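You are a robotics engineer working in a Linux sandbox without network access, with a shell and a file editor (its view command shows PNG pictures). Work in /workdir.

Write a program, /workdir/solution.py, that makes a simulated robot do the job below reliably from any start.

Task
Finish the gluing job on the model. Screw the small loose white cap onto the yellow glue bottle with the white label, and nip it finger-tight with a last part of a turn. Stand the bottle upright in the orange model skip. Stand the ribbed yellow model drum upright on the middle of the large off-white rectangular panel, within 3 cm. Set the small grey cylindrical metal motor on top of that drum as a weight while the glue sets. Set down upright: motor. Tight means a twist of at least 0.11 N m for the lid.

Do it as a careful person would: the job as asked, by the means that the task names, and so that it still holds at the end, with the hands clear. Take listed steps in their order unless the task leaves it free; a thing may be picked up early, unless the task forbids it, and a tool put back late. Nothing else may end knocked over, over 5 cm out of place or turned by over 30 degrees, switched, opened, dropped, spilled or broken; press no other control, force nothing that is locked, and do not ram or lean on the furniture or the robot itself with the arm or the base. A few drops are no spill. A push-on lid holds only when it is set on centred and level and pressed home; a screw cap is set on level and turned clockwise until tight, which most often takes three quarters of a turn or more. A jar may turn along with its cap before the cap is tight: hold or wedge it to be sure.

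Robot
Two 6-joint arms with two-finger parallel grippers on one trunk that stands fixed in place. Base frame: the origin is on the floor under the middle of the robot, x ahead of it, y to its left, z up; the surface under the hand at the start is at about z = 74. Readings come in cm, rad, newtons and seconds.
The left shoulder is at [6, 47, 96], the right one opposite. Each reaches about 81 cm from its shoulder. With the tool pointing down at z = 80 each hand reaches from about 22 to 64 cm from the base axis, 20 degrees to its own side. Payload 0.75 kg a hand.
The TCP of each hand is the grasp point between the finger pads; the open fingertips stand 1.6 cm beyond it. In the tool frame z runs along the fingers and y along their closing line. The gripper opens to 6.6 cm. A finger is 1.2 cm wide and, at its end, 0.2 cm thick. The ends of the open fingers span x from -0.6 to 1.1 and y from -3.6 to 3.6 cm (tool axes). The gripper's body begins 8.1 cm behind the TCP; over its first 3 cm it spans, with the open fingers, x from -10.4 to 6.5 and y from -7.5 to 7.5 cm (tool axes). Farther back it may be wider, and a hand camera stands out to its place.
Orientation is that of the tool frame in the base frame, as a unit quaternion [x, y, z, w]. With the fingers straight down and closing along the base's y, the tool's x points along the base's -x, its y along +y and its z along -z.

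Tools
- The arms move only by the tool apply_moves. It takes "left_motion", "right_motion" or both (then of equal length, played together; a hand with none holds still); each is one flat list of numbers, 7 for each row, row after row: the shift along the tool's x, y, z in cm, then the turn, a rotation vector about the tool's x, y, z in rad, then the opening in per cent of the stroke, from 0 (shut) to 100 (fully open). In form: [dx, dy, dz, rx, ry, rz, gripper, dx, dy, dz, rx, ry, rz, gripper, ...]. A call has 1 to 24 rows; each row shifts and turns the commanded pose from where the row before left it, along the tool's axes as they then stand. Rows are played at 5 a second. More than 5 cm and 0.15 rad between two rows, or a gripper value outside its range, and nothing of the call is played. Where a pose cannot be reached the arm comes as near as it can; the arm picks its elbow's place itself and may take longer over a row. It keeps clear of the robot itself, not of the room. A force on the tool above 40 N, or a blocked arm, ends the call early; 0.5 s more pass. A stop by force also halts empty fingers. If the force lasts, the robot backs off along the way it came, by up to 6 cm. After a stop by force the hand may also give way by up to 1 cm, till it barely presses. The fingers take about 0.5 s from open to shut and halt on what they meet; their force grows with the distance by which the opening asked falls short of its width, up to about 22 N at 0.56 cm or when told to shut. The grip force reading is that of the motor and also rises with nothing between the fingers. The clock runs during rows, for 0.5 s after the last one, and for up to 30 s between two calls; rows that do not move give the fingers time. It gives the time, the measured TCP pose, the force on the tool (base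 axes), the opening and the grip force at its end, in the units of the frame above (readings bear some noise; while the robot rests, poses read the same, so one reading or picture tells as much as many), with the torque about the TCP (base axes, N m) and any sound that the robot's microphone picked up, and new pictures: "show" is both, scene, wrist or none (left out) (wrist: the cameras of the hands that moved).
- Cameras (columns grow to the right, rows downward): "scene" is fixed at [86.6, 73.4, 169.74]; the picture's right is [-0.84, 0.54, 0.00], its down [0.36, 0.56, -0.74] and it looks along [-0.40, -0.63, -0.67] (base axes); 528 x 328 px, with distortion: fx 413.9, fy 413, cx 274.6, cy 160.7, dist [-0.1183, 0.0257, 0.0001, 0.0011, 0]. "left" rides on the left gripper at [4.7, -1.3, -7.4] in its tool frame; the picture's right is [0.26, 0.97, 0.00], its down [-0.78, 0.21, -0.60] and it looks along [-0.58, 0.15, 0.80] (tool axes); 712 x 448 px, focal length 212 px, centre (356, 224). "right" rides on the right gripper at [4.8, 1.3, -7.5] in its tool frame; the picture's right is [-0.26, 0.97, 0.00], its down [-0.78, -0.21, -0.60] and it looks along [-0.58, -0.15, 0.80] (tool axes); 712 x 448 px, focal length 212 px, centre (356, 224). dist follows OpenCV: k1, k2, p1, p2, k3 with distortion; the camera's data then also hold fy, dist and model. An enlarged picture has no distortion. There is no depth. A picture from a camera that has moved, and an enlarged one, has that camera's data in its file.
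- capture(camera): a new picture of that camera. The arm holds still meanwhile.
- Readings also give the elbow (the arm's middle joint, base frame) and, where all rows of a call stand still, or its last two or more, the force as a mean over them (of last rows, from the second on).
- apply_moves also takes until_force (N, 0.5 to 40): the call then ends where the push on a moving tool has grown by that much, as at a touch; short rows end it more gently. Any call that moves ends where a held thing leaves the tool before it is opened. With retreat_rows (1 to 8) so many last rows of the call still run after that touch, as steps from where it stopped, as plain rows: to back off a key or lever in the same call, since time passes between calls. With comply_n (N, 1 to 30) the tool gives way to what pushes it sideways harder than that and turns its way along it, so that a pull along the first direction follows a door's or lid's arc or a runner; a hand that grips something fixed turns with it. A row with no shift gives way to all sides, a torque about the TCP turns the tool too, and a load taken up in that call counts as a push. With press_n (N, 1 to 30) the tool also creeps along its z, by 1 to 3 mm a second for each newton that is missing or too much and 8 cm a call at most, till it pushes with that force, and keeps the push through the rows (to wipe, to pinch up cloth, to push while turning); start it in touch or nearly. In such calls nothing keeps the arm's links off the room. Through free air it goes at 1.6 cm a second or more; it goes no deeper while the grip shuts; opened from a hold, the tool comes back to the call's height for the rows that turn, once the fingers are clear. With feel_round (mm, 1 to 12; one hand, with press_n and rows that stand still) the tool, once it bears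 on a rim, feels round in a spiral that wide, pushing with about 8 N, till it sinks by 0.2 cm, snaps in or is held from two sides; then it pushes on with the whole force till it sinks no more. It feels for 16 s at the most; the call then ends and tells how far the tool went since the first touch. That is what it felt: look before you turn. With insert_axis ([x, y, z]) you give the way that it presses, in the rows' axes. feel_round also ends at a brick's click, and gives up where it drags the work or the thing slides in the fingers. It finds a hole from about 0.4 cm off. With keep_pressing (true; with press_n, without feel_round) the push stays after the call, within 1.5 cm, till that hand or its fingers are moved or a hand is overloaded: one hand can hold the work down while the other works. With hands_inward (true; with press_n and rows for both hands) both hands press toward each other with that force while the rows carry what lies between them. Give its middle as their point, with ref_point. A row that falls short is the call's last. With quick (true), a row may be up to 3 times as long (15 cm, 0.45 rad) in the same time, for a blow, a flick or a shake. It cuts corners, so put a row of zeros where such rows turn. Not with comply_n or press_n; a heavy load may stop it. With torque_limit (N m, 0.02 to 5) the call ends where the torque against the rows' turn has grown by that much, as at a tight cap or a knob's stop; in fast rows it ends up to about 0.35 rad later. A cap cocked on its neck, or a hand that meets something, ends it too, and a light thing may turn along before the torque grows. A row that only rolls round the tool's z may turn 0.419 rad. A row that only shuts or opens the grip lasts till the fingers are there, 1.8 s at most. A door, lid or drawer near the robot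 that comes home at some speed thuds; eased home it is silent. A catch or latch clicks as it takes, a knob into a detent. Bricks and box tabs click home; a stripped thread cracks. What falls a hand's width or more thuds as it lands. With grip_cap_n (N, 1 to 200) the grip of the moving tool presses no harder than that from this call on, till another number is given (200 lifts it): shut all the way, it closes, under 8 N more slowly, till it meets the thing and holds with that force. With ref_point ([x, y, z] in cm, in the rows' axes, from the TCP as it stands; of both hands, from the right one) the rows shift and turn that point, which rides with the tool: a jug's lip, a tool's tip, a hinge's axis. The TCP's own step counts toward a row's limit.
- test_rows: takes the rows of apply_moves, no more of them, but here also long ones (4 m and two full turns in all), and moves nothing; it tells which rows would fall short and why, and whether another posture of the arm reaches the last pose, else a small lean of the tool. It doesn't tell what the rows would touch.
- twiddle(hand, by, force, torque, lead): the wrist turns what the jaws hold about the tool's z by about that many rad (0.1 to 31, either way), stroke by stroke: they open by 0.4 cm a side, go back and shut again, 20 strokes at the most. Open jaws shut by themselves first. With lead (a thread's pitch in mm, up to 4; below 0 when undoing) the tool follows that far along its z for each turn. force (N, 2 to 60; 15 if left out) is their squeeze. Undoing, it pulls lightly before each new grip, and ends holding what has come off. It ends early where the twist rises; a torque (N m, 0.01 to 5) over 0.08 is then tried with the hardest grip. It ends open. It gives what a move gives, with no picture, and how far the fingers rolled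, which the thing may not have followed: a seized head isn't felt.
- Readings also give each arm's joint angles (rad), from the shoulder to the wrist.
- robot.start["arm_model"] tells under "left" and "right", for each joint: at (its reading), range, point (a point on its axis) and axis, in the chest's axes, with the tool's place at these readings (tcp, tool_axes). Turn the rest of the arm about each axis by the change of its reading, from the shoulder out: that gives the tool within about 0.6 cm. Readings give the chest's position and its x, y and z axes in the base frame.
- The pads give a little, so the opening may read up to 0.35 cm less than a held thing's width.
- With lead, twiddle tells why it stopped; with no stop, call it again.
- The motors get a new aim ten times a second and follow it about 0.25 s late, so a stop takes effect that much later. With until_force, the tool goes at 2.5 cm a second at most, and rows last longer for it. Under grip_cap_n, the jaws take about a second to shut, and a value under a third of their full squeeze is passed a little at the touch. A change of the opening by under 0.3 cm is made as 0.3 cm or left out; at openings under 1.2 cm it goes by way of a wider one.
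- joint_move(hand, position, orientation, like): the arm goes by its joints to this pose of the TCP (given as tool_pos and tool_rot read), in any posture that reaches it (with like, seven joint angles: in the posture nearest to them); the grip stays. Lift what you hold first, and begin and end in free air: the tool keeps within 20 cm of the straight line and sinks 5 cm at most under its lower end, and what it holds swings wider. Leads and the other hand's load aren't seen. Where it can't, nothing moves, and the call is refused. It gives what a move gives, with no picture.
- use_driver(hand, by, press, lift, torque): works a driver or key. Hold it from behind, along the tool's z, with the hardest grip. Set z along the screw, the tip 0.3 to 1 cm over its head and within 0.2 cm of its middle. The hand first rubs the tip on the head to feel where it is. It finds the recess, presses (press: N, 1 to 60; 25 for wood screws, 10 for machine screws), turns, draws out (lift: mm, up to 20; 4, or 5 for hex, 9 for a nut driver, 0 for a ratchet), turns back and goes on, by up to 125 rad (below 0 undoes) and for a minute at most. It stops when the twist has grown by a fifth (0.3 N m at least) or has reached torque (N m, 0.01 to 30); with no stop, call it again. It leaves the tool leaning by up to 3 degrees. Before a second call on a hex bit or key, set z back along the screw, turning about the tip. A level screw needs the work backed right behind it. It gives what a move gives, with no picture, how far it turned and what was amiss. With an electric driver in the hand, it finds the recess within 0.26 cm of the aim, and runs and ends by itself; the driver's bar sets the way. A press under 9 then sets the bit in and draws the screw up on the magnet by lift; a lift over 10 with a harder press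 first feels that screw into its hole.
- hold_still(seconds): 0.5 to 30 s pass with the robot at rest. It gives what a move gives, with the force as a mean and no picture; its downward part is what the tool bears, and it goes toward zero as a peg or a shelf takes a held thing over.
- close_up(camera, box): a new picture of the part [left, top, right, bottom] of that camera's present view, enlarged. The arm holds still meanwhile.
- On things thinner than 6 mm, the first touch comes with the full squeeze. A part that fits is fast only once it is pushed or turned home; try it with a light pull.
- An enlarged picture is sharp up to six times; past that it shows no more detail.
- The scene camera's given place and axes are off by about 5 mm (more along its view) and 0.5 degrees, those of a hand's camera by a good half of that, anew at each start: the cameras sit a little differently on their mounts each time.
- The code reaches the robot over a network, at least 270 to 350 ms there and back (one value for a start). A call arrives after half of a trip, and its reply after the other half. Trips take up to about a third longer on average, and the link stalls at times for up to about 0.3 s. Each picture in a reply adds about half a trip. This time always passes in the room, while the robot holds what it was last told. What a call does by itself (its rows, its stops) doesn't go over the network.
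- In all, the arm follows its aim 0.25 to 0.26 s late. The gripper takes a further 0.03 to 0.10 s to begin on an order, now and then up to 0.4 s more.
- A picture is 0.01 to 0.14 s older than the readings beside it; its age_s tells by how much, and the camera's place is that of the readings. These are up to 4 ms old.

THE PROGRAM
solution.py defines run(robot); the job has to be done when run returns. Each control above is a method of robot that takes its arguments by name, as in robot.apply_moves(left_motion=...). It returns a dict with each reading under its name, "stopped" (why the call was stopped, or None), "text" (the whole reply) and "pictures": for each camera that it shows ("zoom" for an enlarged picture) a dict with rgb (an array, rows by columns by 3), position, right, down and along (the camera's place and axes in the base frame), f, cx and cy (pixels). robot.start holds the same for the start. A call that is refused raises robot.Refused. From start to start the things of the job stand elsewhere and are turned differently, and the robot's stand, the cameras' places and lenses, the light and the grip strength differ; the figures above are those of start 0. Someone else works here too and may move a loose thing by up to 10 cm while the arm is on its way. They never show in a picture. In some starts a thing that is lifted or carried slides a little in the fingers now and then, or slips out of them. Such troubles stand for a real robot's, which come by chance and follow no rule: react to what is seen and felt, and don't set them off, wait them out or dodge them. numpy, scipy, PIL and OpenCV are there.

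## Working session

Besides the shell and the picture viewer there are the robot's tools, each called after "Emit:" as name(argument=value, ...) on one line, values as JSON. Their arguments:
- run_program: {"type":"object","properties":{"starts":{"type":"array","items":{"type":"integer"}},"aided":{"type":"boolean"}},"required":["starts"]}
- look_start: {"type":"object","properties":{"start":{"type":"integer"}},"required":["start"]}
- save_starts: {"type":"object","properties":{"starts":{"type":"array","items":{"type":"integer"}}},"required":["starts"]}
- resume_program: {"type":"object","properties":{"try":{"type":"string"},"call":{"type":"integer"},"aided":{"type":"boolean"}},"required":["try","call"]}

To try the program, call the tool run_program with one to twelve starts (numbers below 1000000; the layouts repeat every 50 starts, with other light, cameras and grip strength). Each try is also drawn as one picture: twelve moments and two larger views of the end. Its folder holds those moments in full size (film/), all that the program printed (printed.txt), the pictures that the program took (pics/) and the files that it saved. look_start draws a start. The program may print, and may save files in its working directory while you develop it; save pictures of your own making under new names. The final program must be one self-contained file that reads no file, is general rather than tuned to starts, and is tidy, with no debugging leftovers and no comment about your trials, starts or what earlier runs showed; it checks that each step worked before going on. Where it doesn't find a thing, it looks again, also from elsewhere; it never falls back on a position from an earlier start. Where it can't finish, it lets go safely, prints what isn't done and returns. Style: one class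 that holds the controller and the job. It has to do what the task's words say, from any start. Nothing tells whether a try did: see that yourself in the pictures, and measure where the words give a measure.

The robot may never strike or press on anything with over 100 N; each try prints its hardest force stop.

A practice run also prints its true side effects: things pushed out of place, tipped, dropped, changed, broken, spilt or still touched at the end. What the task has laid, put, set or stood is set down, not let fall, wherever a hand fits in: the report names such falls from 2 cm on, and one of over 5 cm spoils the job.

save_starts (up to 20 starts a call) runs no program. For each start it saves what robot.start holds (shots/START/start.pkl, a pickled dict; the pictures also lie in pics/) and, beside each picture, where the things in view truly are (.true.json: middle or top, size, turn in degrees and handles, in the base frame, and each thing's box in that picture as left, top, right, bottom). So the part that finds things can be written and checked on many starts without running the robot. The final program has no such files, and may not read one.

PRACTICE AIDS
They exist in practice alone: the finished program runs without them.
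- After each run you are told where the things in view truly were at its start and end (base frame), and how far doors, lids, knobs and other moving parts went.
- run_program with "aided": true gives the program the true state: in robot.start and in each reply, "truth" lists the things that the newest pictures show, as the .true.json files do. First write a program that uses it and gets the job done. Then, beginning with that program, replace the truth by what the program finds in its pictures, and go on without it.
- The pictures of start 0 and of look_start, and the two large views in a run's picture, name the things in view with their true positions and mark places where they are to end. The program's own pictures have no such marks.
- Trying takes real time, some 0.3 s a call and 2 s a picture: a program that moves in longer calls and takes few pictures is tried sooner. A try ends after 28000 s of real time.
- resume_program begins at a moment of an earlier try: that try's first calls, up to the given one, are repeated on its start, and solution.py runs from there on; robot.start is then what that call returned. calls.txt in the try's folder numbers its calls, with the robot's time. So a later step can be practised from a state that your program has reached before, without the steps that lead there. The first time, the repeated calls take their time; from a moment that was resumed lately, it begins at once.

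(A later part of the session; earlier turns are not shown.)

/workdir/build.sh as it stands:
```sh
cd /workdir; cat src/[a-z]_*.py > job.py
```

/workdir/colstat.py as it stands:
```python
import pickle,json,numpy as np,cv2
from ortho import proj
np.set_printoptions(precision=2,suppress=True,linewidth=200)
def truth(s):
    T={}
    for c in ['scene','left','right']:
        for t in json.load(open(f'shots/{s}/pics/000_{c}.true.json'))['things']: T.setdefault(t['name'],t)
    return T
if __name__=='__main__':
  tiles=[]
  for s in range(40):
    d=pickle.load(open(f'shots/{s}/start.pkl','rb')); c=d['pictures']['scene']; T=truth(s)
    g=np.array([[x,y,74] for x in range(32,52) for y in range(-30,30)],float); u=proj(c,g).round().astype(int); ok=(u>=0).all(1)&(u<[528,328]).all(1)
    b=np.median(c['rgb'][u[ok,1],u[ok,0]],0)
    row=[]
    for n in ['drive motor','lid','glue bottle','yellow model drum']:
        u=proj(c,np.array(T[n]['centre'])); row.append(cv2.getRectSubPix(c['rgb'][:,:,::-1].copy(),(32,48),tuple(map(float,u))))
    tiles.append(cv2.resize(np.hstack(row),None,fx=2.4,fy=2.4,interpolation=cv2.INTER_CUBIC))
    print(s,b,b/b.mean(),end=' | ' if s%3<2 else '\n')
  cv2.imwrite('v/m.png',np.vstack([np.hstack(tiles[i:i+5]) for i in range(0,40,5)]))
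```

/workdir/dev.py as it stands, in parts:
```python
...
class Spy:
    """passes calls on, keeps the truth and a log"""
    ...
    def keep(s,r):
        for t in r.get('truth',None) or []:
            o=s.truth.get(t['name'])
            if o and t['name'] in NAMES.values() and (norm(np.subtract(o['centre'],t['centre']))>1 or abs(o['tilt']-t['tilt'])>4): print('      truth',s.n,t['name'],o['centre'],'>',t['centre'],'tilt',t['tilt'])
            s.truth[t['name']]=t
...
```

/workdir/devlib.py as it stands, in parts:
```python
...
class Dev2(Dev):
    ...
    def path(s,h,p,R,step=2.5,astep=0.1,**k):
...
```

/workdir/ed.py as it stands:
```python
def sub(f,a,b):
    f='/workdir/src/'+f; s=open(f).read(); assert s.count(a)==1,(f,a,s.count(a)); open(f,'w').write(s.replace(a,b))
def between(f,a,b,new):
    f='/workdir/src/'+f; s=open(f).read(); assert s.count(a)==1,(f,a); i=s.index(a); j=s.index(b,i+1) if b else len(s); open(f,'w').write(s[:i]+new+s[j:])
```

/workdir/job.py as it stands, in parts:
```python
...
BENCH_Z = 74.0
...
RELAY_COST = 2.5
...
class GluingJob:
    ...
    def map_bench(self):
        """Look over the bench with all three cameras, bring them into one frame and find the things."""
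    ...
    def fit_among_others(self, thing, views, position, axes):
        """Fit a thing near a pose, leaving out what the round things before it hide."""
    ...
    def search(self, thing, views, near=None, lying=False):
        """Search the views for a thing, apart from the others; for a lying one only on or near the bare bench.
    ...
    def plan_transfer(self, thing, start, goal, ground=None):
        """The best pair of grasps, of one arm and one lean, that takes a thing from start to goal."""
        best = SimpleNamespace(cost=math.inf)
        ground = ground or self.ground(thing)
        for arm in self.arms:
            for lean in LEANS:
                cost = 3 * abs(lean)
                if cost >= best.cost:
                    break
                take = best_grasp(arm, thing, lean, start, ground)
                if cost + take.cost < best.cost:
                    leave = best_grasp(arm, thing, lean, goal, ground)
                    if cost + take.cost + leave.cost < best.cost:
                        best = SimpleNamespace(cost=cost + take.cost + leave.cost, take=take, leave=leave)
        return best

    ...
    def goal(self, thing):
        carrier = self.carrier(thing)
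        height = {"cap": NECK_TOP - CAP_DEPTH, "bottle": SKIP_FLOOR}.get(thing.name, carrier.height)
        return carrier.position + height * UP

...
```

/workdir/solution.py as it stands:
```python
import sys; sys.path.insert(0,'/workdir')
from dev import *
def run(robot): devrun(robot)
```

```bash
cd /workdir && python - <<'E'
from ed import *
sub('h_job.py','''        """The best pair of grasps, of one arm and one lean, that takes a thing from start to goal."""
''','''        """The best pair of grasps, of one arm and one lean, that takes a thing from start to goal.
        A hand that leans back is avoided for a goal on top of a tall thing, which its load would hide."""
''')
sub('h_job.py','''                cost = 3 * abs(lean)
                if cost >= best.cost:
                    break
''','''                cost = 3 * abs(lean) + 2 * RELAY_COST * (lean < 0 and goal[2] > BENCH_Z + 2)
                if cost >= best.cost:
                    continue
''')
E
sh build.sh; cat src/e_plan.py; python -m pyflakes job.py 2>&1 | head; awk 'length>125{print FILENAME": "FNR": "length}' job.py
```

```text
# ---------------------------------------------------------------------------------------------
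# Grasps and free room

def hand_bodies(width):
    """The convex bodies of a hand, each as eight corners in the tool's frame."""
    fingers = [finger[section:section + 2].reshape(-1, 3) for finger in finger_corners(width)
               for section in range(len(finger) - 1)]
    return fingers + [np.array(list(itertools.product(*zip(low, high)))) for low, high in HAND_BOXES]


def hand_points(width):
    """Points all over the surface of a hand, in the tool's frame."""
    points = []
    for corners in hand_bodies(width):
        counts = [int(norm(corners[step] - corners[0]) / 1.8) + 2 for step in (4, 2, 1)]
        parts = np.array(list(itertools.product(*(np.linspace(0, 1, count) for count in counts))))
        parts = parts[(parts % 1 == 0).any(1)][:, None]
        points.append(np.where(list(itertools.product((0, 1), repeat=3)), parts, 1 - parts).prod(2) @ corners)
    return np.vstack(points)


def points_with_load(arm):
    """Points on a hand and on what it holds, in the tool's frame."""
    if arm.held is None:
        return hand_points(STROKE)
    return np.vstack([hand_points(2 * arm.held.half[0]), arm.load + np.vstack(arm.held.parts)[::3] @ arm.load_axes.T])


def cells_of(points):
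    cells = np.rint((points[..., :2] - MAP_CORNER) / MAP_CELL).astype(int)
    return np.clip(cells[..., 0], 0, MAP_SHAPE[0] - 1), np.clip(cells[..., 1], 0, MAP_SHAPE[1] - 1)


def height_maps(bodies):
    """How high the convex bodies stand over each cell of the map, widened by each of the MARGINS."""
    maps = [np.full(MAP_SHAPE, BENCH_Z, np.float32) for _ in MARGINS]
    for corners in sorted(bodies, key=lambda corners: corners[:, 2].max()):
        hull = cv2.convexHull(np.rint((corners[:, 1::-1] - MAP_CORNER[::-1]) / MAP_CELL).astype(np.int32))
        for heights, margin in zip(maps, MARGINS):
            cv2.fillConvexPoly(heights, hull, float(corners[:, 2].max()))
            cv2.polylines(heights, [hull], True, float(corners[:, 2].max()), int(2 * margin / MAP_CELL))
    return maps


def headroom(points, heights):
    """The least height of a set of points over a height map."""
    return (points[..., 2] - heights[cells_of(points)]).min(-1)


def bearing(arm, point):
    return math.atan2(*(point - arm.shoulder)[1::-1])


def strain(arm, position, axes):
    """How awkward a pose is for an arm: infinite where it is out of reach or twists the forearm. A straight
    wrist is shunned, and for a steep hand also one that would have to pass through straight on the way up."""
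    _, shoulder, elbow, twist, bend, _ = posture(arm, position, axes)
    if not 0.68 < elbow < 2.5 or abs(twist) > 0.9 or shoulder > arm.limits[1, 1] - 0.04:
        return math.inf
    leeway = bend if axes[2, 2] < -0.7 else abs(bend)
    return 0.5 * abs(twist) + ramp(elbow, 1.0, 0.65) + ramp(shoulder, 1.05, 1.25) + 3 * ramp(leeway, 0.2, 0.0)


def grasp_pose(grasp, foot):
    """The tool's pose for a grasp above a foot point. swing turns it away from the arm's own direction."""
    axes = tool_axes(bearing(grasp.arm, foot) + grasp.swing, grasp.lean)
    lowest = ((np.array([[-0.1, 0, FINGERTIP], [0.9, 0, FINGERTIP]]) - PAD_POINT) @ axes[2]).min()
    return foot + max(grasp.height, 0.3 - lowest) * UP - axes @ PAD_POINT, axes


def grip_spot(thing):
    """The point on a thing's support that lies below where it is gripped."""
    return thing.position + lies(thing.axes) * (thing.grip_height * thing.axes[:, 2] - thing.half[0] * UP)


def hover_height(thing, grasp):
    """How far above a grasp the fingers are well clear of the thing."""
    return np.ptp(np.vstack(bodies_of(thing))[:, 2]) - grasp.height + 3.5


def make_grasp(arm, thing, lean, swing, height, foot, ground):
    """A grasp with its cost: how awkward it is at this place, and how near the hand and its camera's line
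    of sight come to other things."""
    grasp = SimpleNamespace(arm=arm, lean=lean, swing=swing, height=height, width=min(STROKE, 2 * thing.half[0] + 2.4))
    position, axes = grasp_pose(grasp, foot)
    grasp.cost = strain(arm, position, axes) + 0.4 * abs(swing) if abs(swing) < MOST_SWING else math.inf
    if grasp.cost < math.inf:
        points = position + np.vstack([hand_points(grasp.width), np.linspace(PAD_POINT, arm.camera, 9)]) @ axes.T
        grasp.cost += sum(fine for heights, fine in zip(ground, (math.inf, 1.5, 0.4)) if headroom(points, heights) < 0.1)
    return grasp


def best_grasp(arm, thing, lean, foot, ground, height=None):
    """The best way for an arm to hold an upright thing at this place with this lean; its cost may be infinite."""
    best = None
    for swing in SWINGS:
        if best is not None and best.cost <= 0.4 * abs(swing):
            break
        grasp = make_grasp(arm, thing, lean, swing, height or thing.grip_height, foot, ground)
        if best is None or grasp.cost < best.cost:
            best = grasp
    return best
python3.13: No module named pyflakes
```

```bash
cd /workdir && python - <<'E'
import ast,re,collections
src=open('job.py').read(); t=ast.parse(src)
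defs=set()
for n in ast.walk(t):
    if isinstance(n,(ast.FunctionDef,ast.ClassDef)): defs.add(n.name)
for n in t.body:
    if isinstance(n,ast.Assign):
        for x in ast.walk(n.targets[0]):
            if isinstance(x,ast.Name): defs.add(x.id)
    if isinstance(n,(ast.Import,ast.ImportFrom)):
        for a in n.names: defs.add(a.asname or a.name)
words=collections.Counter(re.findall(r'\w+',src))
print('unused',[d for d in defs if words[d]<2])
# unused locals / args
for f in ast.walk(t):
    if isinstance(f,ast.FunctionDef):
        st={x.id for x in ast.walk(f) if isinstance(x,ast.Name) and isinstance(x.ctx,ast.Store)}|{a.arg for a in f.args.args}
        ld={x.id for x in ast.walk(f) if isinstance(x,ast.Name) and isinstance(x.ctx,ast.Load)}
        u=st-ld-{'_','self'}
        if u: print(f.name,u)
print([l for l in src.split('\n') if re.search(r'\b(open\(|pickle|truth|start \d|trial|debug|TODO)',l)])
E
grep -n "print(" job.py; grep -n "#" job.py | cut -c1-150; cp -r src src_bak5; cp job.py solution.py
```

```text
unused ['__init__']
[]
1644:                print("Setback:", setback)
1659:        print("Not done:", "; ".join(words for words, _ in self.open_steps()) or "the last look at the finished work")
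26:# The map of the bench top: its corner, the side of a cell and the number of cells.
32:# The arms. JOINT_PLAY is how far friction lets each joint trail its aim, SAG how far weight pulls it past.
43:# The point of the pads, in the tool's frame, that is put on a thing's axis, and the rest of the hand.
50:# A lying thing that is taken with this lean can be stood up by a quarter turn about the closing line.
53:# The corners of the room round its own platform that the robot keeps its hands out of.
56:# Places of the left hand, mirrored for the right one: at rest, and to look at the bench (x, y, lean).
62:# Scores of a fit: good enough for a thing where it is expected, beyond doubt, and the lead of a clearly better one.
73:# Capping: how the other hand holds the bottle, and how far the cap's hand may roll beside it.
80:# Twists in N m, with the wrist's own friction: the growth that ends a stroke, the least that counts as
81:# tight, and the most that a nip goes to.
84:# Edges of a finger as the hand's camera sees them, with y counted outward from the pad's tip:
85:# two ends, and the stretch between them that is in view.
90:# Sections through a finger: z, x from and to, y from and to.
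132:# ---------------------------------------------------------------------------------------------
133:# Arms
266:# ---------------------------------------------------------------------------------------------
267:# Pictures and the map of the bench
468:# ---------------------------------------------------------------------------------------------
469:# Finding and measuring the things
670:# ---------------------------------------------------------------------------------------------
671:# Grasps and free room
774:# ---------------------------------------------------------------------------------------------
775:# The robot and its job
799:    # Moving
940:    # Looking
1150:    # Handling things
1322:    # Capping
1504:    # The job
```

Emit:
run_program(starts=[202,156,157,158,159,160,161,162,163,164])

```text
start 202: the program ran to its end; ended at 388 s after 223 calls; force stops 0; side effects: none; picture: runs/065_start202/film.png
truly, at the start (base frame, cm): glue bottle middle [42.5, -12.6, 78.9], turned 86.0 degrees; model skip middle [53.0, -19.5, 76.3], turned 0.0 degrees; yellow model drum middle [26.7, -9.9, 77.1], turned -1.0 degrees; spare floor panel middle [29.2, 17.5, 74.4], turned -56.0 degrees; drive motor middle [25.5, 0.5, 76.8], turned -162.0 degrees; lid middle [44.0, 2.0, 74.8], turned -90.0 degrees; stray screw middle [48.2, -25.7, 74.2], turned -106.0 degrees; paint brush middle [61.4, 9.1, 74.5], turned 5.0 degrees; paint stirrer middle [64.1, 13.4, 74.4], turned -10.0 degrees; yellow duster middle [62.3, -4.4, 74.0], its own corners [[52.3, 6.0, 74.1], [51.7, -13.8, 74.1], [71.6, -14.4, 74.2], [72.2, 5.3, 74.1]], 100% lying open
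truly, at the end (base frame, cm): glue bottle middle [52.9, -19.4, 79.3], turned 74.0 degrees; model skip middle [53.0, -19.5, 76.3], turned 0.0 degrees; yellow model drum middle [29.2, 17.7, 77.9], turned 17.0 degrees; spare floor panel middle [29.2, 17.5, 74.4], turned -56.0 degrees; drive motor middle [29.3, 17.6, 83.9], turned -131.0 degrees; stray screw middle [46.4, 34.3, 74.2], turned -111.0 degrees; near cab door middle [22.5, -74.5, 89.9], turned to 0.0 degrees (shut 0.0, open 80.0); spare wheel middle [52.0, -44.5, 75.1], turned -90.0 degrees; stray screw middle [48.2, -25.7, 74.2], turned -106.0 degrees; far cab door middle [39.9, -74.5, 89.9], turned to 0.0 degrees (shut 0.0, open 80.0); loading ramp middle [52.0, 47.7, 74.6], turned -90.0 degrees; lid middle [52.9, -19.4, 83.7], turned -122.0 degrees; green battery middle [53.0, -55.0, 75.0], turned -86.0 degrees; truck front wheels middle [31.2, -76.5, 78.3], turned to -0.0 degrees (shut 0.0, open 360.0); stray screw middle [48.0, 15.5, 74.2], turned -35.0 degrees; model truck middle [31.2, -95.7, 88.5], turned -90.0 degrees
truly, parts that move: near cab door turns from 0 (shut) to 80 (open) degrees: 0 at the start, 0 to 0 on the way, 0 at the end; far cab door turns from 0 (shut) to 80 (open) degrees: 0 at the start, 0 to 0 on the way, 0 at the end; truck front wheels turns from 0 (shut) to 360 (open) degrees: -0 at the start, -0 to -0 on the way, -0 at the end

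start 156: the program ran to its end; ended at 336 s after 158 calls; force stops 0; side effects: none; picture: runs/065_start156/film.png
truly, at the start (base frame, cm): glue bottle middle [47.5, -5.7, 78.9], turned -99.0 degrees; model skip middle [58.0, -19.5, 76.3], turned 0.0 degrees; yellow model drum middle [32.1, -10.7, 77.1], turned 85.0 degrees; spare floor panel middle [35.2, 15.8, 74.4], turned -59.0 degrees; drive motor middle [40.4, -10.4, 76.8], turned -52.0 degrees; lid middle [49.0, 2.0, 74.8], turned -90.0 degrees; stray screw middle [53.0, 15.5, 74.2], turned -35.0 degrees; model timber middle [63.5, -33.8, 74.7], turned -85.0 degrees; model timber middle [66.0, -27.5, 74.7], turned -104.0 degrees; spare wheel middle [57.0, -44.5, 75.1], turned -90.0 degrees; model timber middle [65.0, -36.0, 74.7], turned -86.0 degrees; cup of nuts middle [70.5, -18.5, 77.0], turned -90.0 degrees; yellow duster middle [67.3, -4.4, 74.0], its own corners [[57.3, 6.0, 74.1], [56.7, -13.8, 74.1], [76.6, -14.4, 74.2], [77.2, 5.3, 74.1]], 100% lying open; paint brush middle [66.4, 9.1, 74.5], turned 5.0 degrees
truly, at the end (base frame, cm): glue bottle middle [47.5, -5.7, 78.9], turned -99.0 degrees; model skip middle [58.0, -19.5, 76.3], turned 0.0 degrees; yellow model drum middle [32.1, -10.7, 77.1], turned 85.0 degrees; spare floor panel middle [35.2, 15.8, 74.4], turned -59.0 degrees; drive motor middle [40.4, -10.4, 76.8], turned -52.0 degrees; near cab door middle [27.5, -74.5, 89.9], turned to 0.0 degrees (shut 0.0, open 80.0); stray screw middle [51.4, 34.3, 74.2], turned -111.0 degrees; stray screw middle [53.2, -25.7, 74.2], turned -106.0 degrees; spare wheel middle [57.0, -44.5, 75.1], turned -90.0 degrees; far cab door middle [44.9, -74.5, 89.9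], turned to 0.0 degrees (shut 0.0, open 80.0); loading ramp middle [57.0, 47.7, 74.6], turned -90.0 degrees; truck front wheels middle [36.2, -76.5, 78.3], turned to -0.0 degrees (shut 0.0, open 360.0); green battery middle [58.0, -55.0, 75.0], turned -86.0 degrees; model truck middle [36.2, -95.7, 88.5], turned -90.0 degrees
truly, parts that move: near cab door turns from 0 (shut) to 80 (open) degrees: 0 at the start, 0 to 0 on the way, 0 at the end; far cab door turns from 0 (shut) to 80 (open) degrees: 0 at the start, 0 to 0 on the way, 0 at the end; truck front wheels turns from 0 (shut) to 360 (open) degrees: -0 at the start, -0 to -0 on the way, -0 at the end
Setback: not found: panel
Setback: not found: panel
Setback: not found: panel
Setback: not found: panel
Not done: screw the cap on; stand the bottle on the skip; stand the drum on the panel; stand the motor on the drum

start 157: the program ran to its end; ended at 528 s after 303 calls; force stops 0; side effects: none; picture: runs/065_start157/film.png
truly, at the start (base frame, cm): glue bottle middle [43.2, -12.4, 78.9], turned 175.0 degrees; model skip middle [58.0, -24.5, 76.3], turned 0.0 degrees; yellow model drum middle [33.8, -13.0, 77.1], turned -20.0 degrees; spare floor panel middle [35.2, 15.4, 74.4], turned -165.0 degrees; drive motor middle [29.1, -1.8, 76.8], turned -137.0 degrees; lid middle [49.0, -3.0, 74.8], turned -90.0 degrees; paint brush middle [66.4, 4.1, 74.5], turned 5.0 degrees; paint stirrer middle [69.1, 8.4, 74.4], turned -10.0 degrees; yellow duster middle [67.3, -9.4, 74.0], its own corners [[57.3, 1.0, 74.1], [56.7, -18.8, 74.1], [76.6, -19.4, 74.2], [77.2, 0.3, 74.1]], 100% lying open
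truly, at the end (base frame, cm): glue bottle middle [57.9, -24.3, 79.3], turned 158.0 degrees; model skip middle [58.0, -24.5, 76.3], turned 0.0 degrees; yellow model drum middle [35.5, 15.5, 77.9], turned 35.0 degrees; spare floor panel middle [35.2, 15.4, 74.4], turned -165.0 degrees; drive motor middle [35.6, 15.4, 83.9], turned -125.0 degrees; stray screw middle [51.4, 29.3, 74.2], turned -111.0 degrees; stray screw middle [53.2, -30.7, 74.2], turned -106.0 degrees; lid middle [57.9, -24.3, 83.7], turned -179.0 degrees; loading ramp middle [57.0, 42.7, 74.6], turned -90.0 degrees; spare wheel middle [57.0, -49.5, 75.1], turned -90.0 degrees
truly, parts that move: near cab door turns from 0 (shut) to 80 (open) degrees: 0 at the start, 0 to 0 on the way, 0 at the end
Setback: the bottle has slid in the fingers
Setback: the left arm stopped: stopped in row 8 (left hand): the held thing left the tool; the commanded pose is now the measured one

start 158: the program ran to its end; ended at 578 s after 281 calls; force stops 0; side effects: glue yellow tipped; glue yellow was dropped, not set down; picture: runs/065_start158/film.png
truly, at the start (base frame, cm): glue bottle middle [44.9, -1.9, 78.9], turned -149.0 degrees; model skip middle [63.0, -14.5, 76.3], turned 0.0 degrees; yellow model drum middle [52.0, -15.7, 77.1], turned 133.0 degrees; spare floor panel middle [49.1, 19.9, 74.4], turned -82.0 degrees; drive motor middle [36.9, -3.7, 76.8], turned 177.0 degrees; lid middle [54.0, 7.0, 74.8], turned -90.0 degrees
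truly, at the end (base frame, cm): model skip middle [63.0, -14.5, 76.3], turned 0.0 degrees; yellow model drum middle [52.7, -17.4, 77.1], turned 132.0 degrees; spare floor panel middle [49.1, 19.9, 74.4], turned -82.0 degrees; drive motor middle [36.0, -13.7, 76.8], turned -177.0 degrees; near cab door middle [32.5, -69.5, 89.9], turned to 0.0 degrees (shut 0.0, open 80.0); far cab door middle [49.9, -69.5, 89.9], turned to 0.0 degrees (shut 0.0, open 80.0); truck front wheels middle [41.2, -71.5, 78.3], turned to -0.0 degrees (shut 0.0, open 360.0); model truck middle [41.2, -90.7, 88.5], turned -90.0 degrees
truly, parts that move: near cab door turns from 0 (shut) to 80 (open) degrees: 0 at the start, 0 to 0 on the way, 0 at the end; truck front wheels turns from 0 (shut) to 360 (open) degrees: -0 at the start, -0 to -0 on the way, -0 at the end; far cab door turns from 0 (shut) to 80 (open) degrees: 0 at the start, 0 to 0 on the way, 0 at the end
Setback: the bottle has slid in the fingers
Setback: the left arm stopped: stopped in row 5 (left hand): the held thing left the tool; the commanded pose is now the measured one
Setback: the bottle is not where it was
Setback: the left arm stopped: stopped in row 1 (left hand): the held thing left the tool; the commanded pose is now the measured one
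Setback: not found: bottle
Setback: not found: bottle
Setback: not found: bottle
Setback: not found: bottle
Not done: screw the cap on; stand the bottle on the skip; stand the drum on the panel; stand the motor on the drum

start 159: the program ran to its end; ended at 451 s after 264 calls; force stops 0; side effects: none; picture: runs/065_start159/film.png
truly, at the start (base frame, cm): glue bottle middle [44.1, 3.3, 78.9], turned 102.0 degrees; model skip middle [58.0, -14.5, 76.3], turned 0.0 degrees; yellow model drum middle [27.8, -12.8, 77.1], turned -44.0 degrees; spare floor panel middle [43.5, 24.4, 74.4], turned -78.0 degrees; drive motor middle [33.2, 7.0, 76.8], turned -154.0 degrees; lid middle [49.0, 7.0, 74.8], turned -90.0 degrees; stray screw middle [53.0, 20.5, 74.2], turned -35.0 degrees; spare wheel middle [57.0, -39.5, 75.1], turned -90.0 degrees; model timber middle [63.5, -28.8, 74.7], turned -85.0 degrees; model timber middle [66.0, -22.5, 74.7], turned -104.0 degrees; model timber middle [65.0, -31.0, 74.7], turned -86.0 degrees; cup of nuts middle [70.5, -13.5, 77.0], turned -90.0 degrees; model pallet middle [67.5, -40.5, 74.5], turned -99.0 degrees; green battery middle [58.0, -50.0, 75.0], turned -86.0 degrees; paint brush middle [66.4, 14.1, 74.5], turned 5.0 degrees; yellow duster middle [67.3, 0.6, 74.0], its own corners [[57.3, 11.0, 74.1], [56.7, -8.8, 74.1], [76.6, -9.4, 74.2], [77.2, 10.3, 74.1]], 100% lying open
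truly, at the end (base frame, cm): glue bottle middle [58.0, -14.0, 79.3], turned 47.0 degrees; model skip middle [58.0, -14.6, 76.3], turned 0.0 degrees; yellow model drum middle [43.8, 24.3, 77.9], turned 10.0 degrees; spare floor panel middle [43.5, 24.4, 74.4], turned -78.0 degrees; drive motor middle [43.8, 24.4, 83.9], turned -121.0 degrees; near cab door middle [27.5, -69.5, 89.9], turned to 0.0 degrees (shut 0.0, open 80.0); far cab door middle [44.9, -69.5, 89.9], turned to 0.0 degrees (shut 0.0, open 80.0); stray screw middle [54.1, -33.1, 74.2], turned 20.0 degrees; truck front wheels middle [36.2, -71.5, 78.3], turned to -0.0 degrees (shut 0.0, open 360.0); model truck middle [36.2, -90.7, 88.5], turned -90.0 degrees; spare wheel middle [57.0, -39.5, 75.1], turned -90.0 degrees; stray screw middle [53.2, -20.7, 74.2], turned -106.0 degrees; green battery middle [58.0, -50.0, 75.0], turned -86.0 degrees; stray screw middle [53.0, 20.5, 74.2], turned -35.0 degrees; loading ramp middle [57.0, 52.7, 74.6], turned -90.0 degrees
truly, parts that move: near cab door turns from 0 (shut) to 80 (open) degrees: 0 at the start, 0 to 0 on the way, 0 at the end; far cab door turns from 0 (shut) to 80 (open) degrees: 0 at the start, 0 to 0 on the way, 0 at the end; truck front wheels turns from 0 (shut) to 360 (open) degrees: -0 at the start, -0 to -0 on the way, -0 at the end
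Setback: the motor has been moved

start 160: the program ran to its end; ended at 508 s after 294 calls; force stops 0; side effects: none; picture: runs/065_start160/film.png
truly, at the start (base frame, cm): glue bottle middle [43.3, -2.4, 78.9], turned -82.0 degrees; model skip middle [58.0, -24.5, 76.3], turned 0.0 degrees; yellow model drum middle [27.0, -25.4, 77.1], turned -7.0 degrees; spare floor panel middle [41.7, 10.8, 74.4], turned 10.0 degrees; drive motor middle [42.2, -13.3, 76.8], turned 131.0 degrees; lid middle [49.0, -3.0, 74.8], turned -90.0 degrees; spare wheel middle [57.0, -49.5, 75.1], turned -90.0 degrees; stray screw middle [53.0, 10.5, 74.2], turned -35.0 degrees; model timber middle [63.5, -38.8, 74.7], turned -85.0 degrees; model timber middle [65.0, -41.0, 74.7], turned -86.0 degrees; model timber middle [66.0, -32.5, 74.7], turned -104.0 degrees; green battery middle [58.0, -60.0, 75.0], turned -86.0 degrees; model pallet middle [67.5, -50.5, 74.5], turned -99.0 degrees; cup of nuts middle [70.5, -23.5, 77.0], turned -90.0 degrees; far cab door middle [44.9, -79.5, 89.9], turned to 0.0 degrees (shut 0.0, open 80.0); paint brush middle [66.4, 4.1, 74.5], turned 5.0 degrees
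truly, at the end (base frame, cm): glue bottle middle [57.9, -24.4, 79.3], turned -112.0 degrees; model skip middle [58.0, -24.5, 76.3], turned 0.0 degrees; yellow model drum middle [42.0, 11.2, 77.9], turned -66.0 degrees; spare floor panel middle [41.7, 10.8, 74.4], turned 10.0 degrees; drive motor middle [41.8, 11.0, 83.9], turned 146.0 degrees; stray screw middle [53.2, -30.7, 74.2], turned -106.0 degrees; lid middle [57.9, -24.4, 83.7], turned 162.0 degrees; near cab door middle [27.5, -79.5, 89.9], turned to 0.0 degrees (shut 0.0, open 80.0); loading ramp middle [57.0, 42.7, 74.6], turned -90.0 degrees; spare wheel middle [57.0, -49.5, 75.1], turned -90.0 degrees
truly, parts that move: far cab door turns from 0 (shut) to 80 (open) degrees: 0 at the start, 0 to 0 on the way, 0 at the end; near cab door turns from 0 (shut) to 80 (open) degrees: 0 at the start, 0 to 0 on the way, 0 at the end
Setback: the bottle has slid in the fingers

start 161: the program ran to its end; ended at 636 s after 358 calls; force stops 0; side effects: none; picture: runs/065_start161/film.png
truly, at the start (base frame, cm): glue bottle middle [46.8, -15.1, 78.9], turned -157.0 degrees; model skip middle [58.0, -19.5, 76.3], turned 0.0 degrees; yellow model drum middle [39.8, -7.6, 77.1], turned 97.0 degrees; spare floor panel middle [35.7, 14.5, 74.4], turned -144.0 degrees; drive motor middle [44.4, -1.4, 76.8], turned 77.0 degrees; lid middle [49.0, 2.0, 74.8], turned -90.0 degrees; stray screw middle [54.1, -38.1, 74.2], turned 20.0 degrees; model timber middle [63.5, -33.8, 74.7], turned -85.0 degrees; model timber middle [66.0, -27.5, 74.7], turned -104.0 degrees; paint brush middle [66.4, 9.1, 74.5], turned 5.0 degrees; spare wheel middle [57.0, -44.5, 75.1], turned -90.0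 degrees; model timber middle [65.0, -36.0, 74.7], turned -86.0 degrees; cup of nuts middle [70.5, -18.5, 77.0], turned -90.0 degrees
truly, at the end (base frame, cm): glue bottle middle [57.8, -19.5, 79.3], turned -168.0 degrees; model skip middle [58.0, -19.5, 76.3], turned 0.0 degrees; yellow model drum middle [35.3, 19.7, 77.9], turned 112.0 degrees; spare floor panel middle [35.1, 20.2, 74.4], turned -143.0 degrees; drive motor middle [35.5, 19.5, 83.9], turned 86.0 degrees; near cab door middle [27.5, -74.5, 89.9], turned to 0.0 degrees (shut 0.0, open 80.0); stray screw middle [53.2, -25.7, 74.2], turned -106.0 degrees; spare wheel middle [57.0, -44.5, 75.1], turned -90.0 degrees; far cab door middle [44.9, -74.5, 89.9], turned to 0.0 degrees (shut 0.0, open 80.0); loading ramp middle [57.0, 47.7, 74.6], turned -90.0 degrees; lid middle [57.8, -19.5, 83.7], turned 156.0 degrees; truck front wheels middle [36.2, -76.5, 78.3], turned to -0.0 degrees (shut 0.0, open 360.0)
truly, parts that move: far cab door turns from 0 (shut) to 80 (open) degrees: 0 at the start, 0 to 0 on the way, 0 at the end; truck front wheels turns from 0 (shut) to 360 (open) degrees: -0 at the start, -0 to -0 on the way, -0 at the end; near cab door turns from 0 (shut) to 80 (open) degrees: 0 at the start, 0 to 0 on the way, 0 at the end
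Setback: the panel has been moved
Setback: the bottle has slid in the fingers

start 162: the program ran to its end; ended at 420 s after 250 calls; force stops 0; side effects: none; picture: runs/065_start162/film.png
truly, at the start (base frame, cm): glue bottle middle [47.6, -3.4, 78.9], turned -141.0 degrees; model skip middle [58.0, -19.5, 76.3], turned 0.0 degrees; yellow model drum middle [30.1, -8.6, 77.1], turned 131.0 degrees; spare floor panel middle [35.9, 11.8, 74.4], turned -168.0 degrees; drive motor middle [36.8, -7.2, 76.8], turned 2.0 degrees
truly, at the end (base frame, cm): glue bottle middle [57.9, -19.3, 79.3], turned -164.0 degrees; model skip middle [58.0, -19.5, 76.3], turned 0.0 degrees; yellow model drum middle [35.8, 11.7, 77.9], turned 148.0 degrees; spare floor panel middle [35.9, 11.8, 74.4], turned -168.0 degrees; drive motor middle [35.7, 11.7, 83.9], turned 12.0 degrees; near cab door middle [27.5, -74.5, 89.9], turned to 0.0 degrees (shut 0.0, open 80.0); stray screw middle [51.4, 34.3, 74.2], turned -111.0 degrees; far cab door middle [44.9, -74.5, 89.9], turned to 0.0 degrees (shut 0.0, open 80.0); stray screw middle [53.2, -25.7, 74.2], turned -106.0 degrees; spare wheel middle [57.0, -44.5, 75.1], turned -90.0 degrees; loading ramp middle [57.0, 47.7, 74.6], turned -90.0 degrees; lid middle [57.9, -19.3, 83.7], turned 179.0 degrees; truck front wheels middle [36.2, -76.5, 78.3], turned to -0.0 degrees (shut 0.0, open 360.0)
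truly, parts that move: far cab door turns from 0 (shut) to 80 (open) degrees: 0 at the start, 0 to 0 on the way, 0 at the end; truck front wheels turns from 0 (shut) to 360 (open) degrees: -0 at the start, -0 to -0 on the way, -0 at the end; near cab door turns from 0 (shut) to 80 (open) degrees: 0 at the start, 0 to 0 on the way, 0 at the end

start 163: the program ran to its end; ended at 508 s after 311 calls; force stops 0; side effects: none; picture: runs/065_start163/film.png
truly, at the start (base frame, cm): glue bottle middle [48.7, -8.6, 78.9], turned -111.0 degrees; model skip middle [63.0, -19.5, 76.3], turned 0.0 degrees; yellow model drum middle [43.4, -26.4, 77.1], turned -49.0 degrees; spare floor panel middle [40.6, 20.8, 74.4], turned 10.0 degrees; drive motor middle [47.5, 4.4, 76.8], turned 20.0 degrees; lid middle [54.0, 2.0, 74.8], turned -90.0 degrees
truly, at the end (base frame, cm): glue bottle middle [63.2, -19.5, 79.3], turned -126.0 degrees; model skip middle [63.0, -19.5, 76.3], turned 0.0 degrees; yellow model drum middle [41.1, 20.6, 77.9], turned -2.0 degrees; spare floor panel middle [40.6, 20.8, 74.4], turned 10.0 degrees; drive motor middle [41.4, 20.4, 83.9], turned 34.0 degrees; near cab door middle [32.5, -74.5, 89.9], turned to 0.0 degrees (shut 0.0, open 80.0); stray screw middle [59.1, -38.1, 74.2], turned 20.0 degrees; far cab door middle [49.9, -74.5, 89.9], turned to 0.0 degrees (shut 0.0, open 80.0)
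truly, parts that move: near cab door turns from 0 (shut) to 80 (open) degrees: 0 at the start, 0 to 0 on the way, 0 at the end; far cab door turns from 0 (shut) to 80 (open) degrees: 0 at the start, 0 to 0 on the way, 0 at the end; drill switch turns from 0 (shut) to 24 (open) degrees: -0 at the start, -0 to -0 on the way, -0 at the end
Setback: the drum has been moved

start 164: the program ran to its end; ended at 457 s after 272 calls; force stops 0; side effects: none; picture: runs/065_start164/film.png
truly, at the start (base frame, cm): glue bottle middle [52.9, -19.4, 78.9], turned 22.0 degrees; model skip middle [63.0, -24.5, 76.3], turned 0.0 degrees; yellow model drum middle [41.1, -31.5, 77.1], turned 58.0 degrees; spare floor panel middle [47.5, 11.1, 74.4], turned -4.0 degrees; drive motor middle [44.3, -4.2, 76.8], turned 130.0 degrees; lid middle [54.0, -3.0, 74.8], turned -90.0 degrees
truly, at the end (base frame, cm): glue bottle middle [63.6, -24.3, 79.3], turned 6.0 degrees; model skip middle [63.0, -24.5, 76.3], turned 0.0 degrees; yellow model drum middle [47.5, 10.9, 77.9], turned 106.0 degrees; spare floor panel middle [47.5, 11.1, 74.4], turned -4.0 degrees; drive motor middle [47.4, 10.7, 83.9], turned 142.0 degrees; near cab door middle [32.5, -79.5, 89.9], turned to 0.0 degrees (shut 0.0, open 80.0); stray screw middle [58.2, -30.7, 74.2], turned -106.0 degrees; loading ramp middle [62.0, 42.7, 74.6], turned -90.0 degrees
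truly, parts that move: near cab door turns from 0 (shut) to 80 (open) degrees: 0 at the start, 0 to 0 on the way, 0 at the end
```

View /workdir/runs/065_start156/film.png

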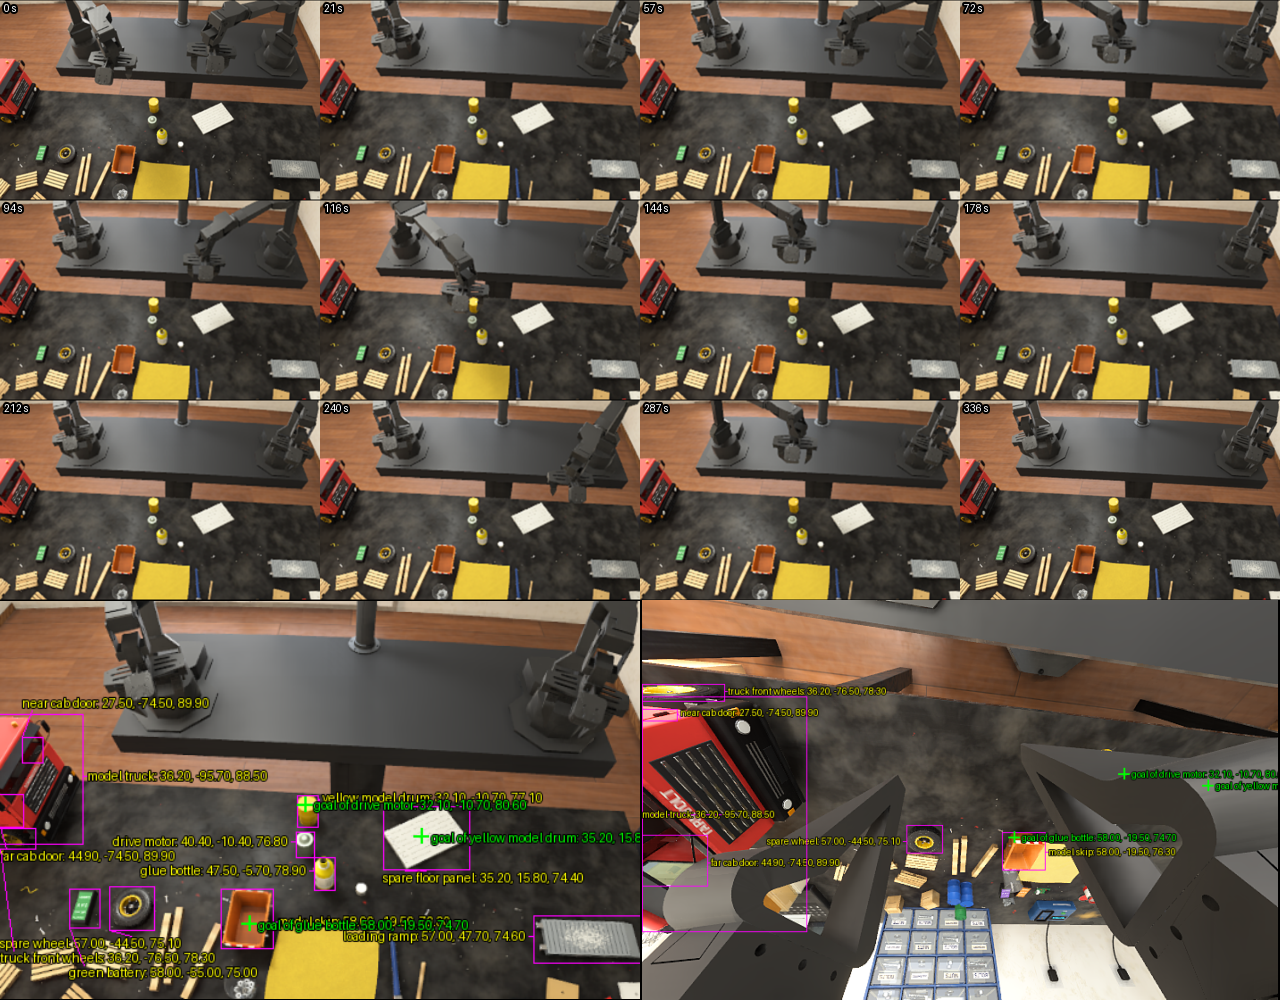

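View /workdir/runs/065_start158/film.png

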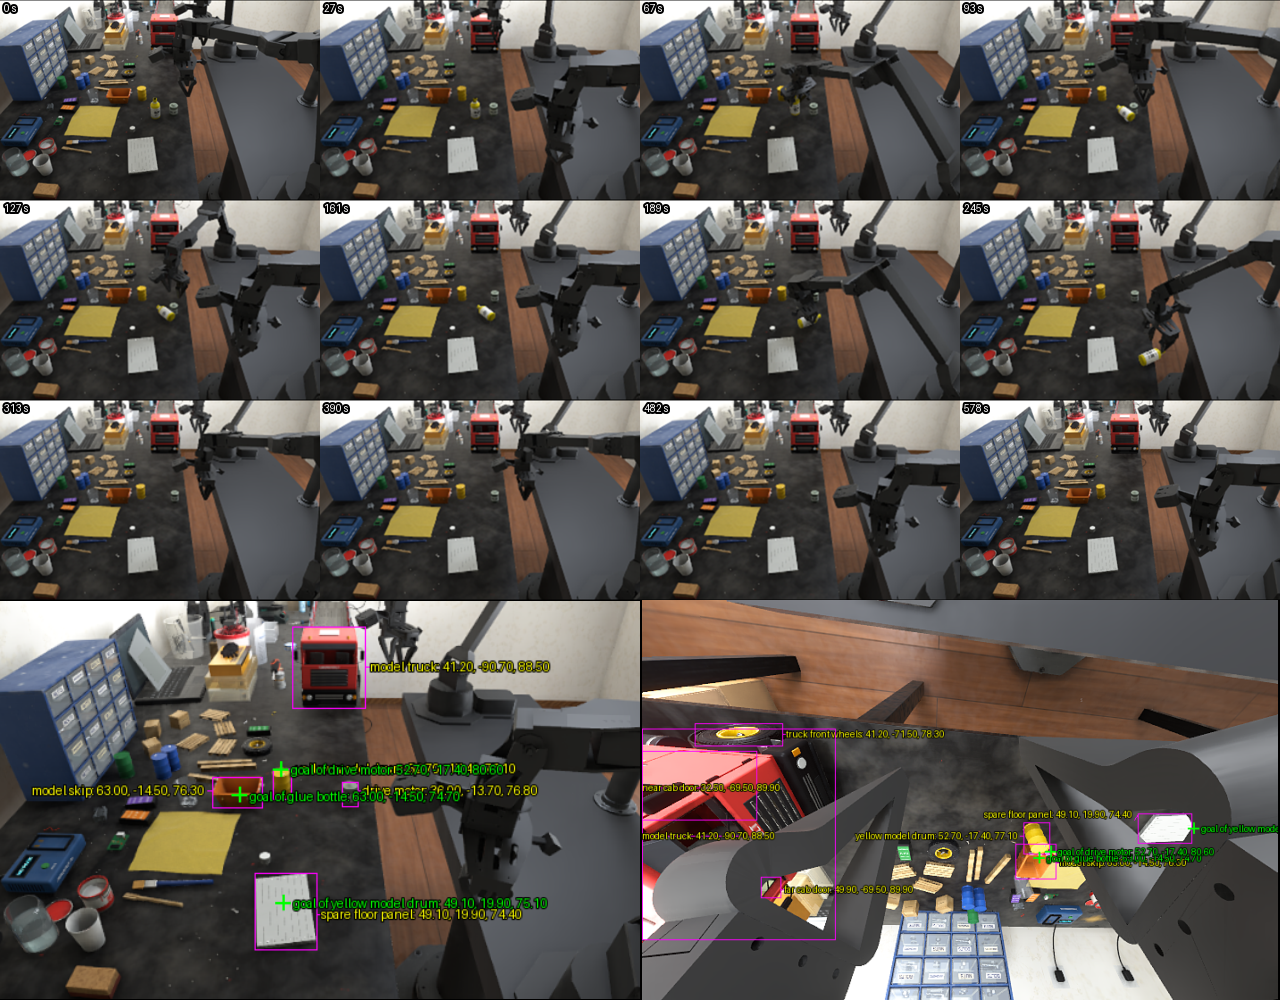

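```bash
cd /workdir && cat mont.py | head -20; cat stock.py | head -40; cat offl.py | head -50; ls runs/065_start156/pics/*.png | head -20
```

```text
import pickle,sys,cv2,numpy as np
cam=sys.argv[1]; ss=[int(x) for x in sys.argv[2:]]
ims=[]
for s in ss:
    d=pickle.load(open(f'shots/{s}/start.pkl','rb'))
    im=d['pictures'][cam]['rgb'][:,:,::-1].copy()
    cv2.putText(im,str(s),(5,20),0,0.7,(0,255,0),2)
    ims.append(im)
n=3 if cam=='scene' else 2
while len(ims)%n: ims.append(np.zeros_like(ims[0]))
cv2.imwrite('v/m.png',np.vstack([np.hstack(ims[i:i+n]) for i in range(0,len(ims),n)]))
"""rebuild the views of the last take_stock of a run"""
from dataset import *
def handview(J,p):
    arm=J.left if 'left' in p else J.right; v=make_view(pic(p))
    for i in range(2):
        axes=v.axes@arm.camera_axes.T; position=v.position-axes@arm.camera; v.clear[:]=1
        for body in hand_bodies(STROKE)[:-len(HAND_BOXES)]: blank_out(v.clear,v,position+body@axes.T,v.f*0.012)
        if i==0: register(v,J.bench_map,4.0)
    return v
def last_stock(run):
    log=open(run+'/log.txt').read()
    n=[int(x) for x in re.findall(r'== take_stock +call (\d+)',log)]
    if not n: return
    n=n[-1] if 'start72' not in run else 311
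    J=pickle.load(open(run+'/J%03d.pkl'%n,'rb'))
    ps=sorted(glob.glob(run+'/pics/*.png'))
    if 'start72' in run: ps=[p for p in ps if int(os.path.basename(p)[:3])<374]
    ps=ps[-12:]
    for arm in J.arms:
        p=PARK*[1,arm.side,1]; a=tool_axes(bearing(arm,p)); arm.q=solve_joints(arm,p,a,posture(arm,p,a)); J.reading[arm.name+'_elbow']=[-5,51*arm.side,124]
    views=[handview(J,p) for p in ps if 'zoom' not in p]
    J.robot=Fake([p for p in ps if 'zoom' in p]); views+=J.scene_views(); J.robot=None
    return J,views
if __name__=='__main__':
    for run in sorted(glob.glob(sys.argv[1]))[int(sys.argv[2])::int(sys.argv[3])]:
        try: J,views=last_stock(run)
        except Exception as e: print(run,'err',repr(e)); continue
        out=[]
        for t in J.things:
            f=J.find(t,views); s='%s %s'%(t.name[0],'%.2f'%f.score if f else '-')
            if f and norm(f.position-t.position)>1: s+='(moved %s)'%f.position
            if t.height>2*t.half[0]:
                l=J.search(t,views,lying=True); s+=' L%.2f@%s'%(l.score,(l.position+l.axes@t.middle)[:2].round()) if l else ''
            out.append(s)
        print(run[5:],len(views),' | '.join(out),flush=True)
from dev import *
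import colstat
def world(s):
    class R: start=pickle.load(open('shots/%d/start.pkl'%s,'rb'))
    J=GluingJob(R); T=colstat.truth(s)
    for t in J.things:
        x=T[NAMES[t.name]]; t.position=on_bench(x['centre']); t.axes=turn([0,0,np.radians(x['yaw'])*(not t.round)])
    g=on_bench(np.dstack(np.mgrid[32:56:2,-30:42:2]).reshape(-1,2))
    J.spots=g; 
    h=height_maps([b for t in J.things for b in bodies_of(t)])[0]
    J.spots=g[(ndimage.distance_transform_edt(h<=BENCH_Z)*MAP_CELL>3.5)[cells_of(g)]]
    return J
def d(m): return '-' if m is None else '%s lean%d c%.1f'%(m.take.arm.name[0],np.degrees(m.take.lean),m.cost)
runs/065_start156/pics/000_left.png
runs/065_start156/pics/000_right.png
runs/065_start156/pics/000_scene.png
runs/065_start156/pics/005_left.png
runs/065_start156/pics/008_left.png
runs/065_start156/pics/010_left.png
runs/065_start156/pics/014_right.png
runs/065_start156/pics/017_right.png
runs/065_start156/pics/019_right.png
runs/065_start156/pics/022_zoom.png
runs/065_start156/pics/023_zoom.png
runs/065_start156/pics/024_zoom.png
runs/065_start156/pics/025_zoom.png
runs/065_start156/pics/026_zoom.png
runs/065_start156/pics/027_zoom.png
runs/065_start156/pics/030_left.png
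runs/065_start156/pics/032_left.png
runs/065_start156/pics/035_left.png
runs/065_start156/pics/039_right.png
runs/065_start156/pics/041_right.png
```

```bash
cd /workdir && cat dataset.py; python - <<'E'
import cv2,numpy as np
d='runs/065_start156/pics/'
ims=[cv2.resize(cv2.imread(d+n+'.png'),(534,336)) for n in('005_left','008_left','010_left','014_right','019_right','024_zoom')]
cv2.imwrite('v/m.png',np.vstack([np.hstack(ims[:3]),np.hstack(ims[3:])]))
E
```

```text
"""rebuild the first survey's views of a run: data/<start>.pkl = (J, views, truth)"""
from dev import *
import glob,json,os,re,colstat
from PIL import Image
def pic(f):
    d=json.load(open(f[:-4]+'.json')); d['rgb']=np.array(Image.open(f).convert('RGB')); return d
class Fake:
    def __init__(s,files): s.files=list(files)
    def close_up(s,**k): return {'pictures':{'zoom':pic(s.files.pop(0))}}
def build(run):
    f=sorted(glob.glob(run+'/J*.pkl'))
    if not f: return
    J=pickle.load(open(f[0],'rb')); ps=[p for p in sorted(glob.glob(run+'/pics/*.png')) if '/000_' not in p]
    J.robot=Fake([p for p in ps if 'zoom' in p][:6]); views=J.scene_views(); J.robot=None
    for p in [p for p in ps if 'zoom' not in p][:6]:
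        arm=J.left if 'left' in p else J.right; d=pic(p); v=make_view(d)
        def mask(v):
            axes=v.axes@arm.camera_axes.T; position=v.position-axes@arm.camera; v.clear[:]=1
            for body in hand_bodies(STROKE)[:-len(HAND_BOXES)]: blank_out(v.clear,v,position+body@axes.T,v.f*0.012)
        mask(v)
        if register(v,J.bench_map,4.0) is not None: views.append(v)
    for v in views: v.bench=None
    return J,views
def get(s):
    J,views=pickle.load(open('data/%s.pkl'%s,'rb')); new=make_things()
    *J.things,J.neck=new; J.panel,J.skip,J.drum,J.bottle,J.motor,J.cap=J.things
    return J,views,colstat.truth(int(s)%50)
if __name__=='__main__':
    os.makedirs('data',exist_ok=True)
    for run in sorted(glob.glob('runs/0[2-9]*_start*')+glob.glob('runs/[1-9]*_start*'))[::-1]:
        s=run.split('start')[1]
        if int(run[5:8])>=23 and not os.path.exists('data/%s.pkl'%s) and os.path.exists(run+'/J022.pkl'):
            r=build(run); pickle.dump(r,open('data/%s.pkl'%s,'wb')); print(s,len(r[1]),end='; ',flush=True)
```

View /workdir/v/m.png

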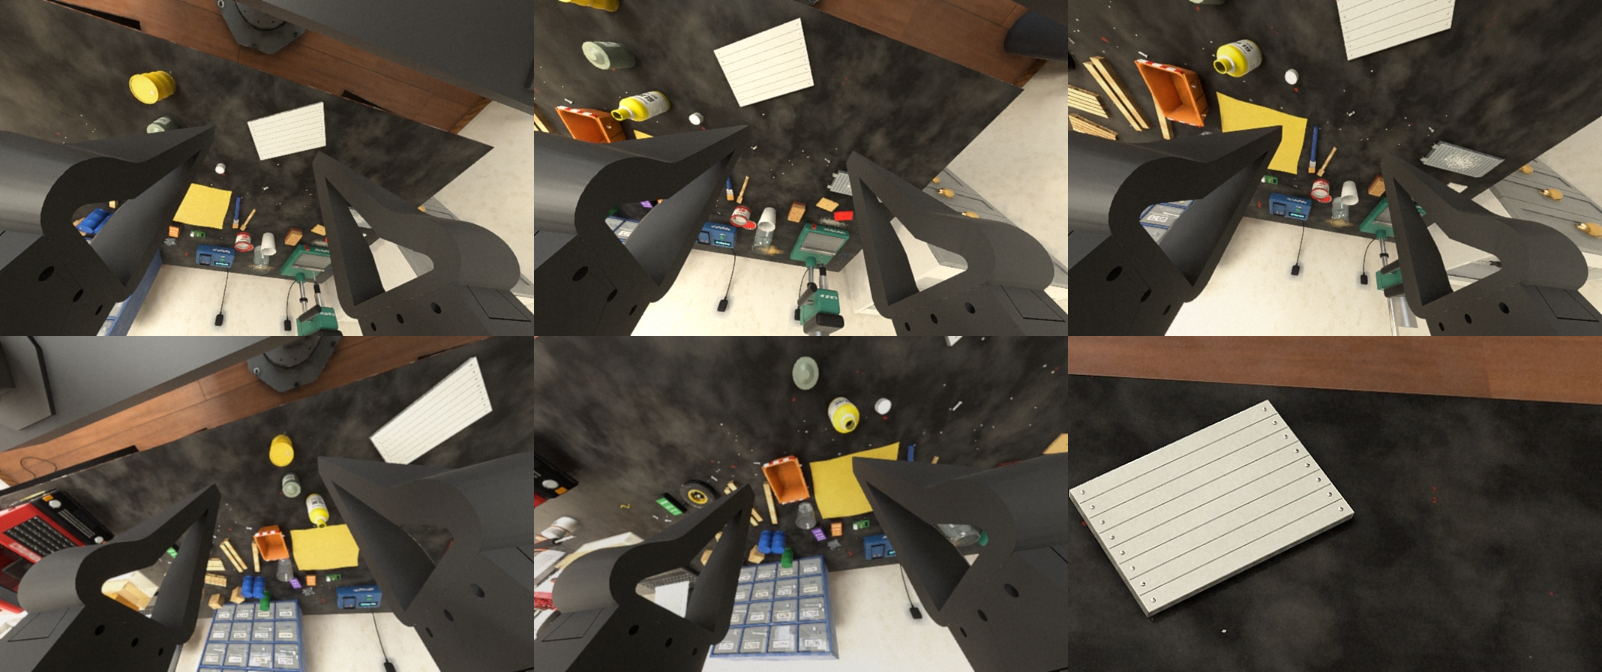

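```bash
cd /workdir && cat > sol_map.py <<'E'
import sys; sys.path.insert(0,'/workdir')
from dev import *
def run(robot):
    J=GluingJob(Spy(robot)); keep=[]; s0=GluingJob.survey
    def survey(self,views): keep[:]=views; return s0(self,views)
    GluingJob.survey=survey
    J.map_bench(); GluingJob.survey=s0
    out=[]
    for t in J.things:
        f=None if t.position is None else J.fit_among_others(t,keep,t.position,t.axes)
        out.append('%s %s'%(t.name,'-' if f is None else '%.2f'%f.score))
    print(len(keep),' '.join(out))
    for v in keep: v.bench=None; v.colours=None; v.likeness={}
    T=J.robot.truth; J.robot=J.troubles=None
    pickle.dump((J,keep,T),open('map.pkl','wb'))
E
cp sol_map.py solution.py
```

```text
(no output)
```

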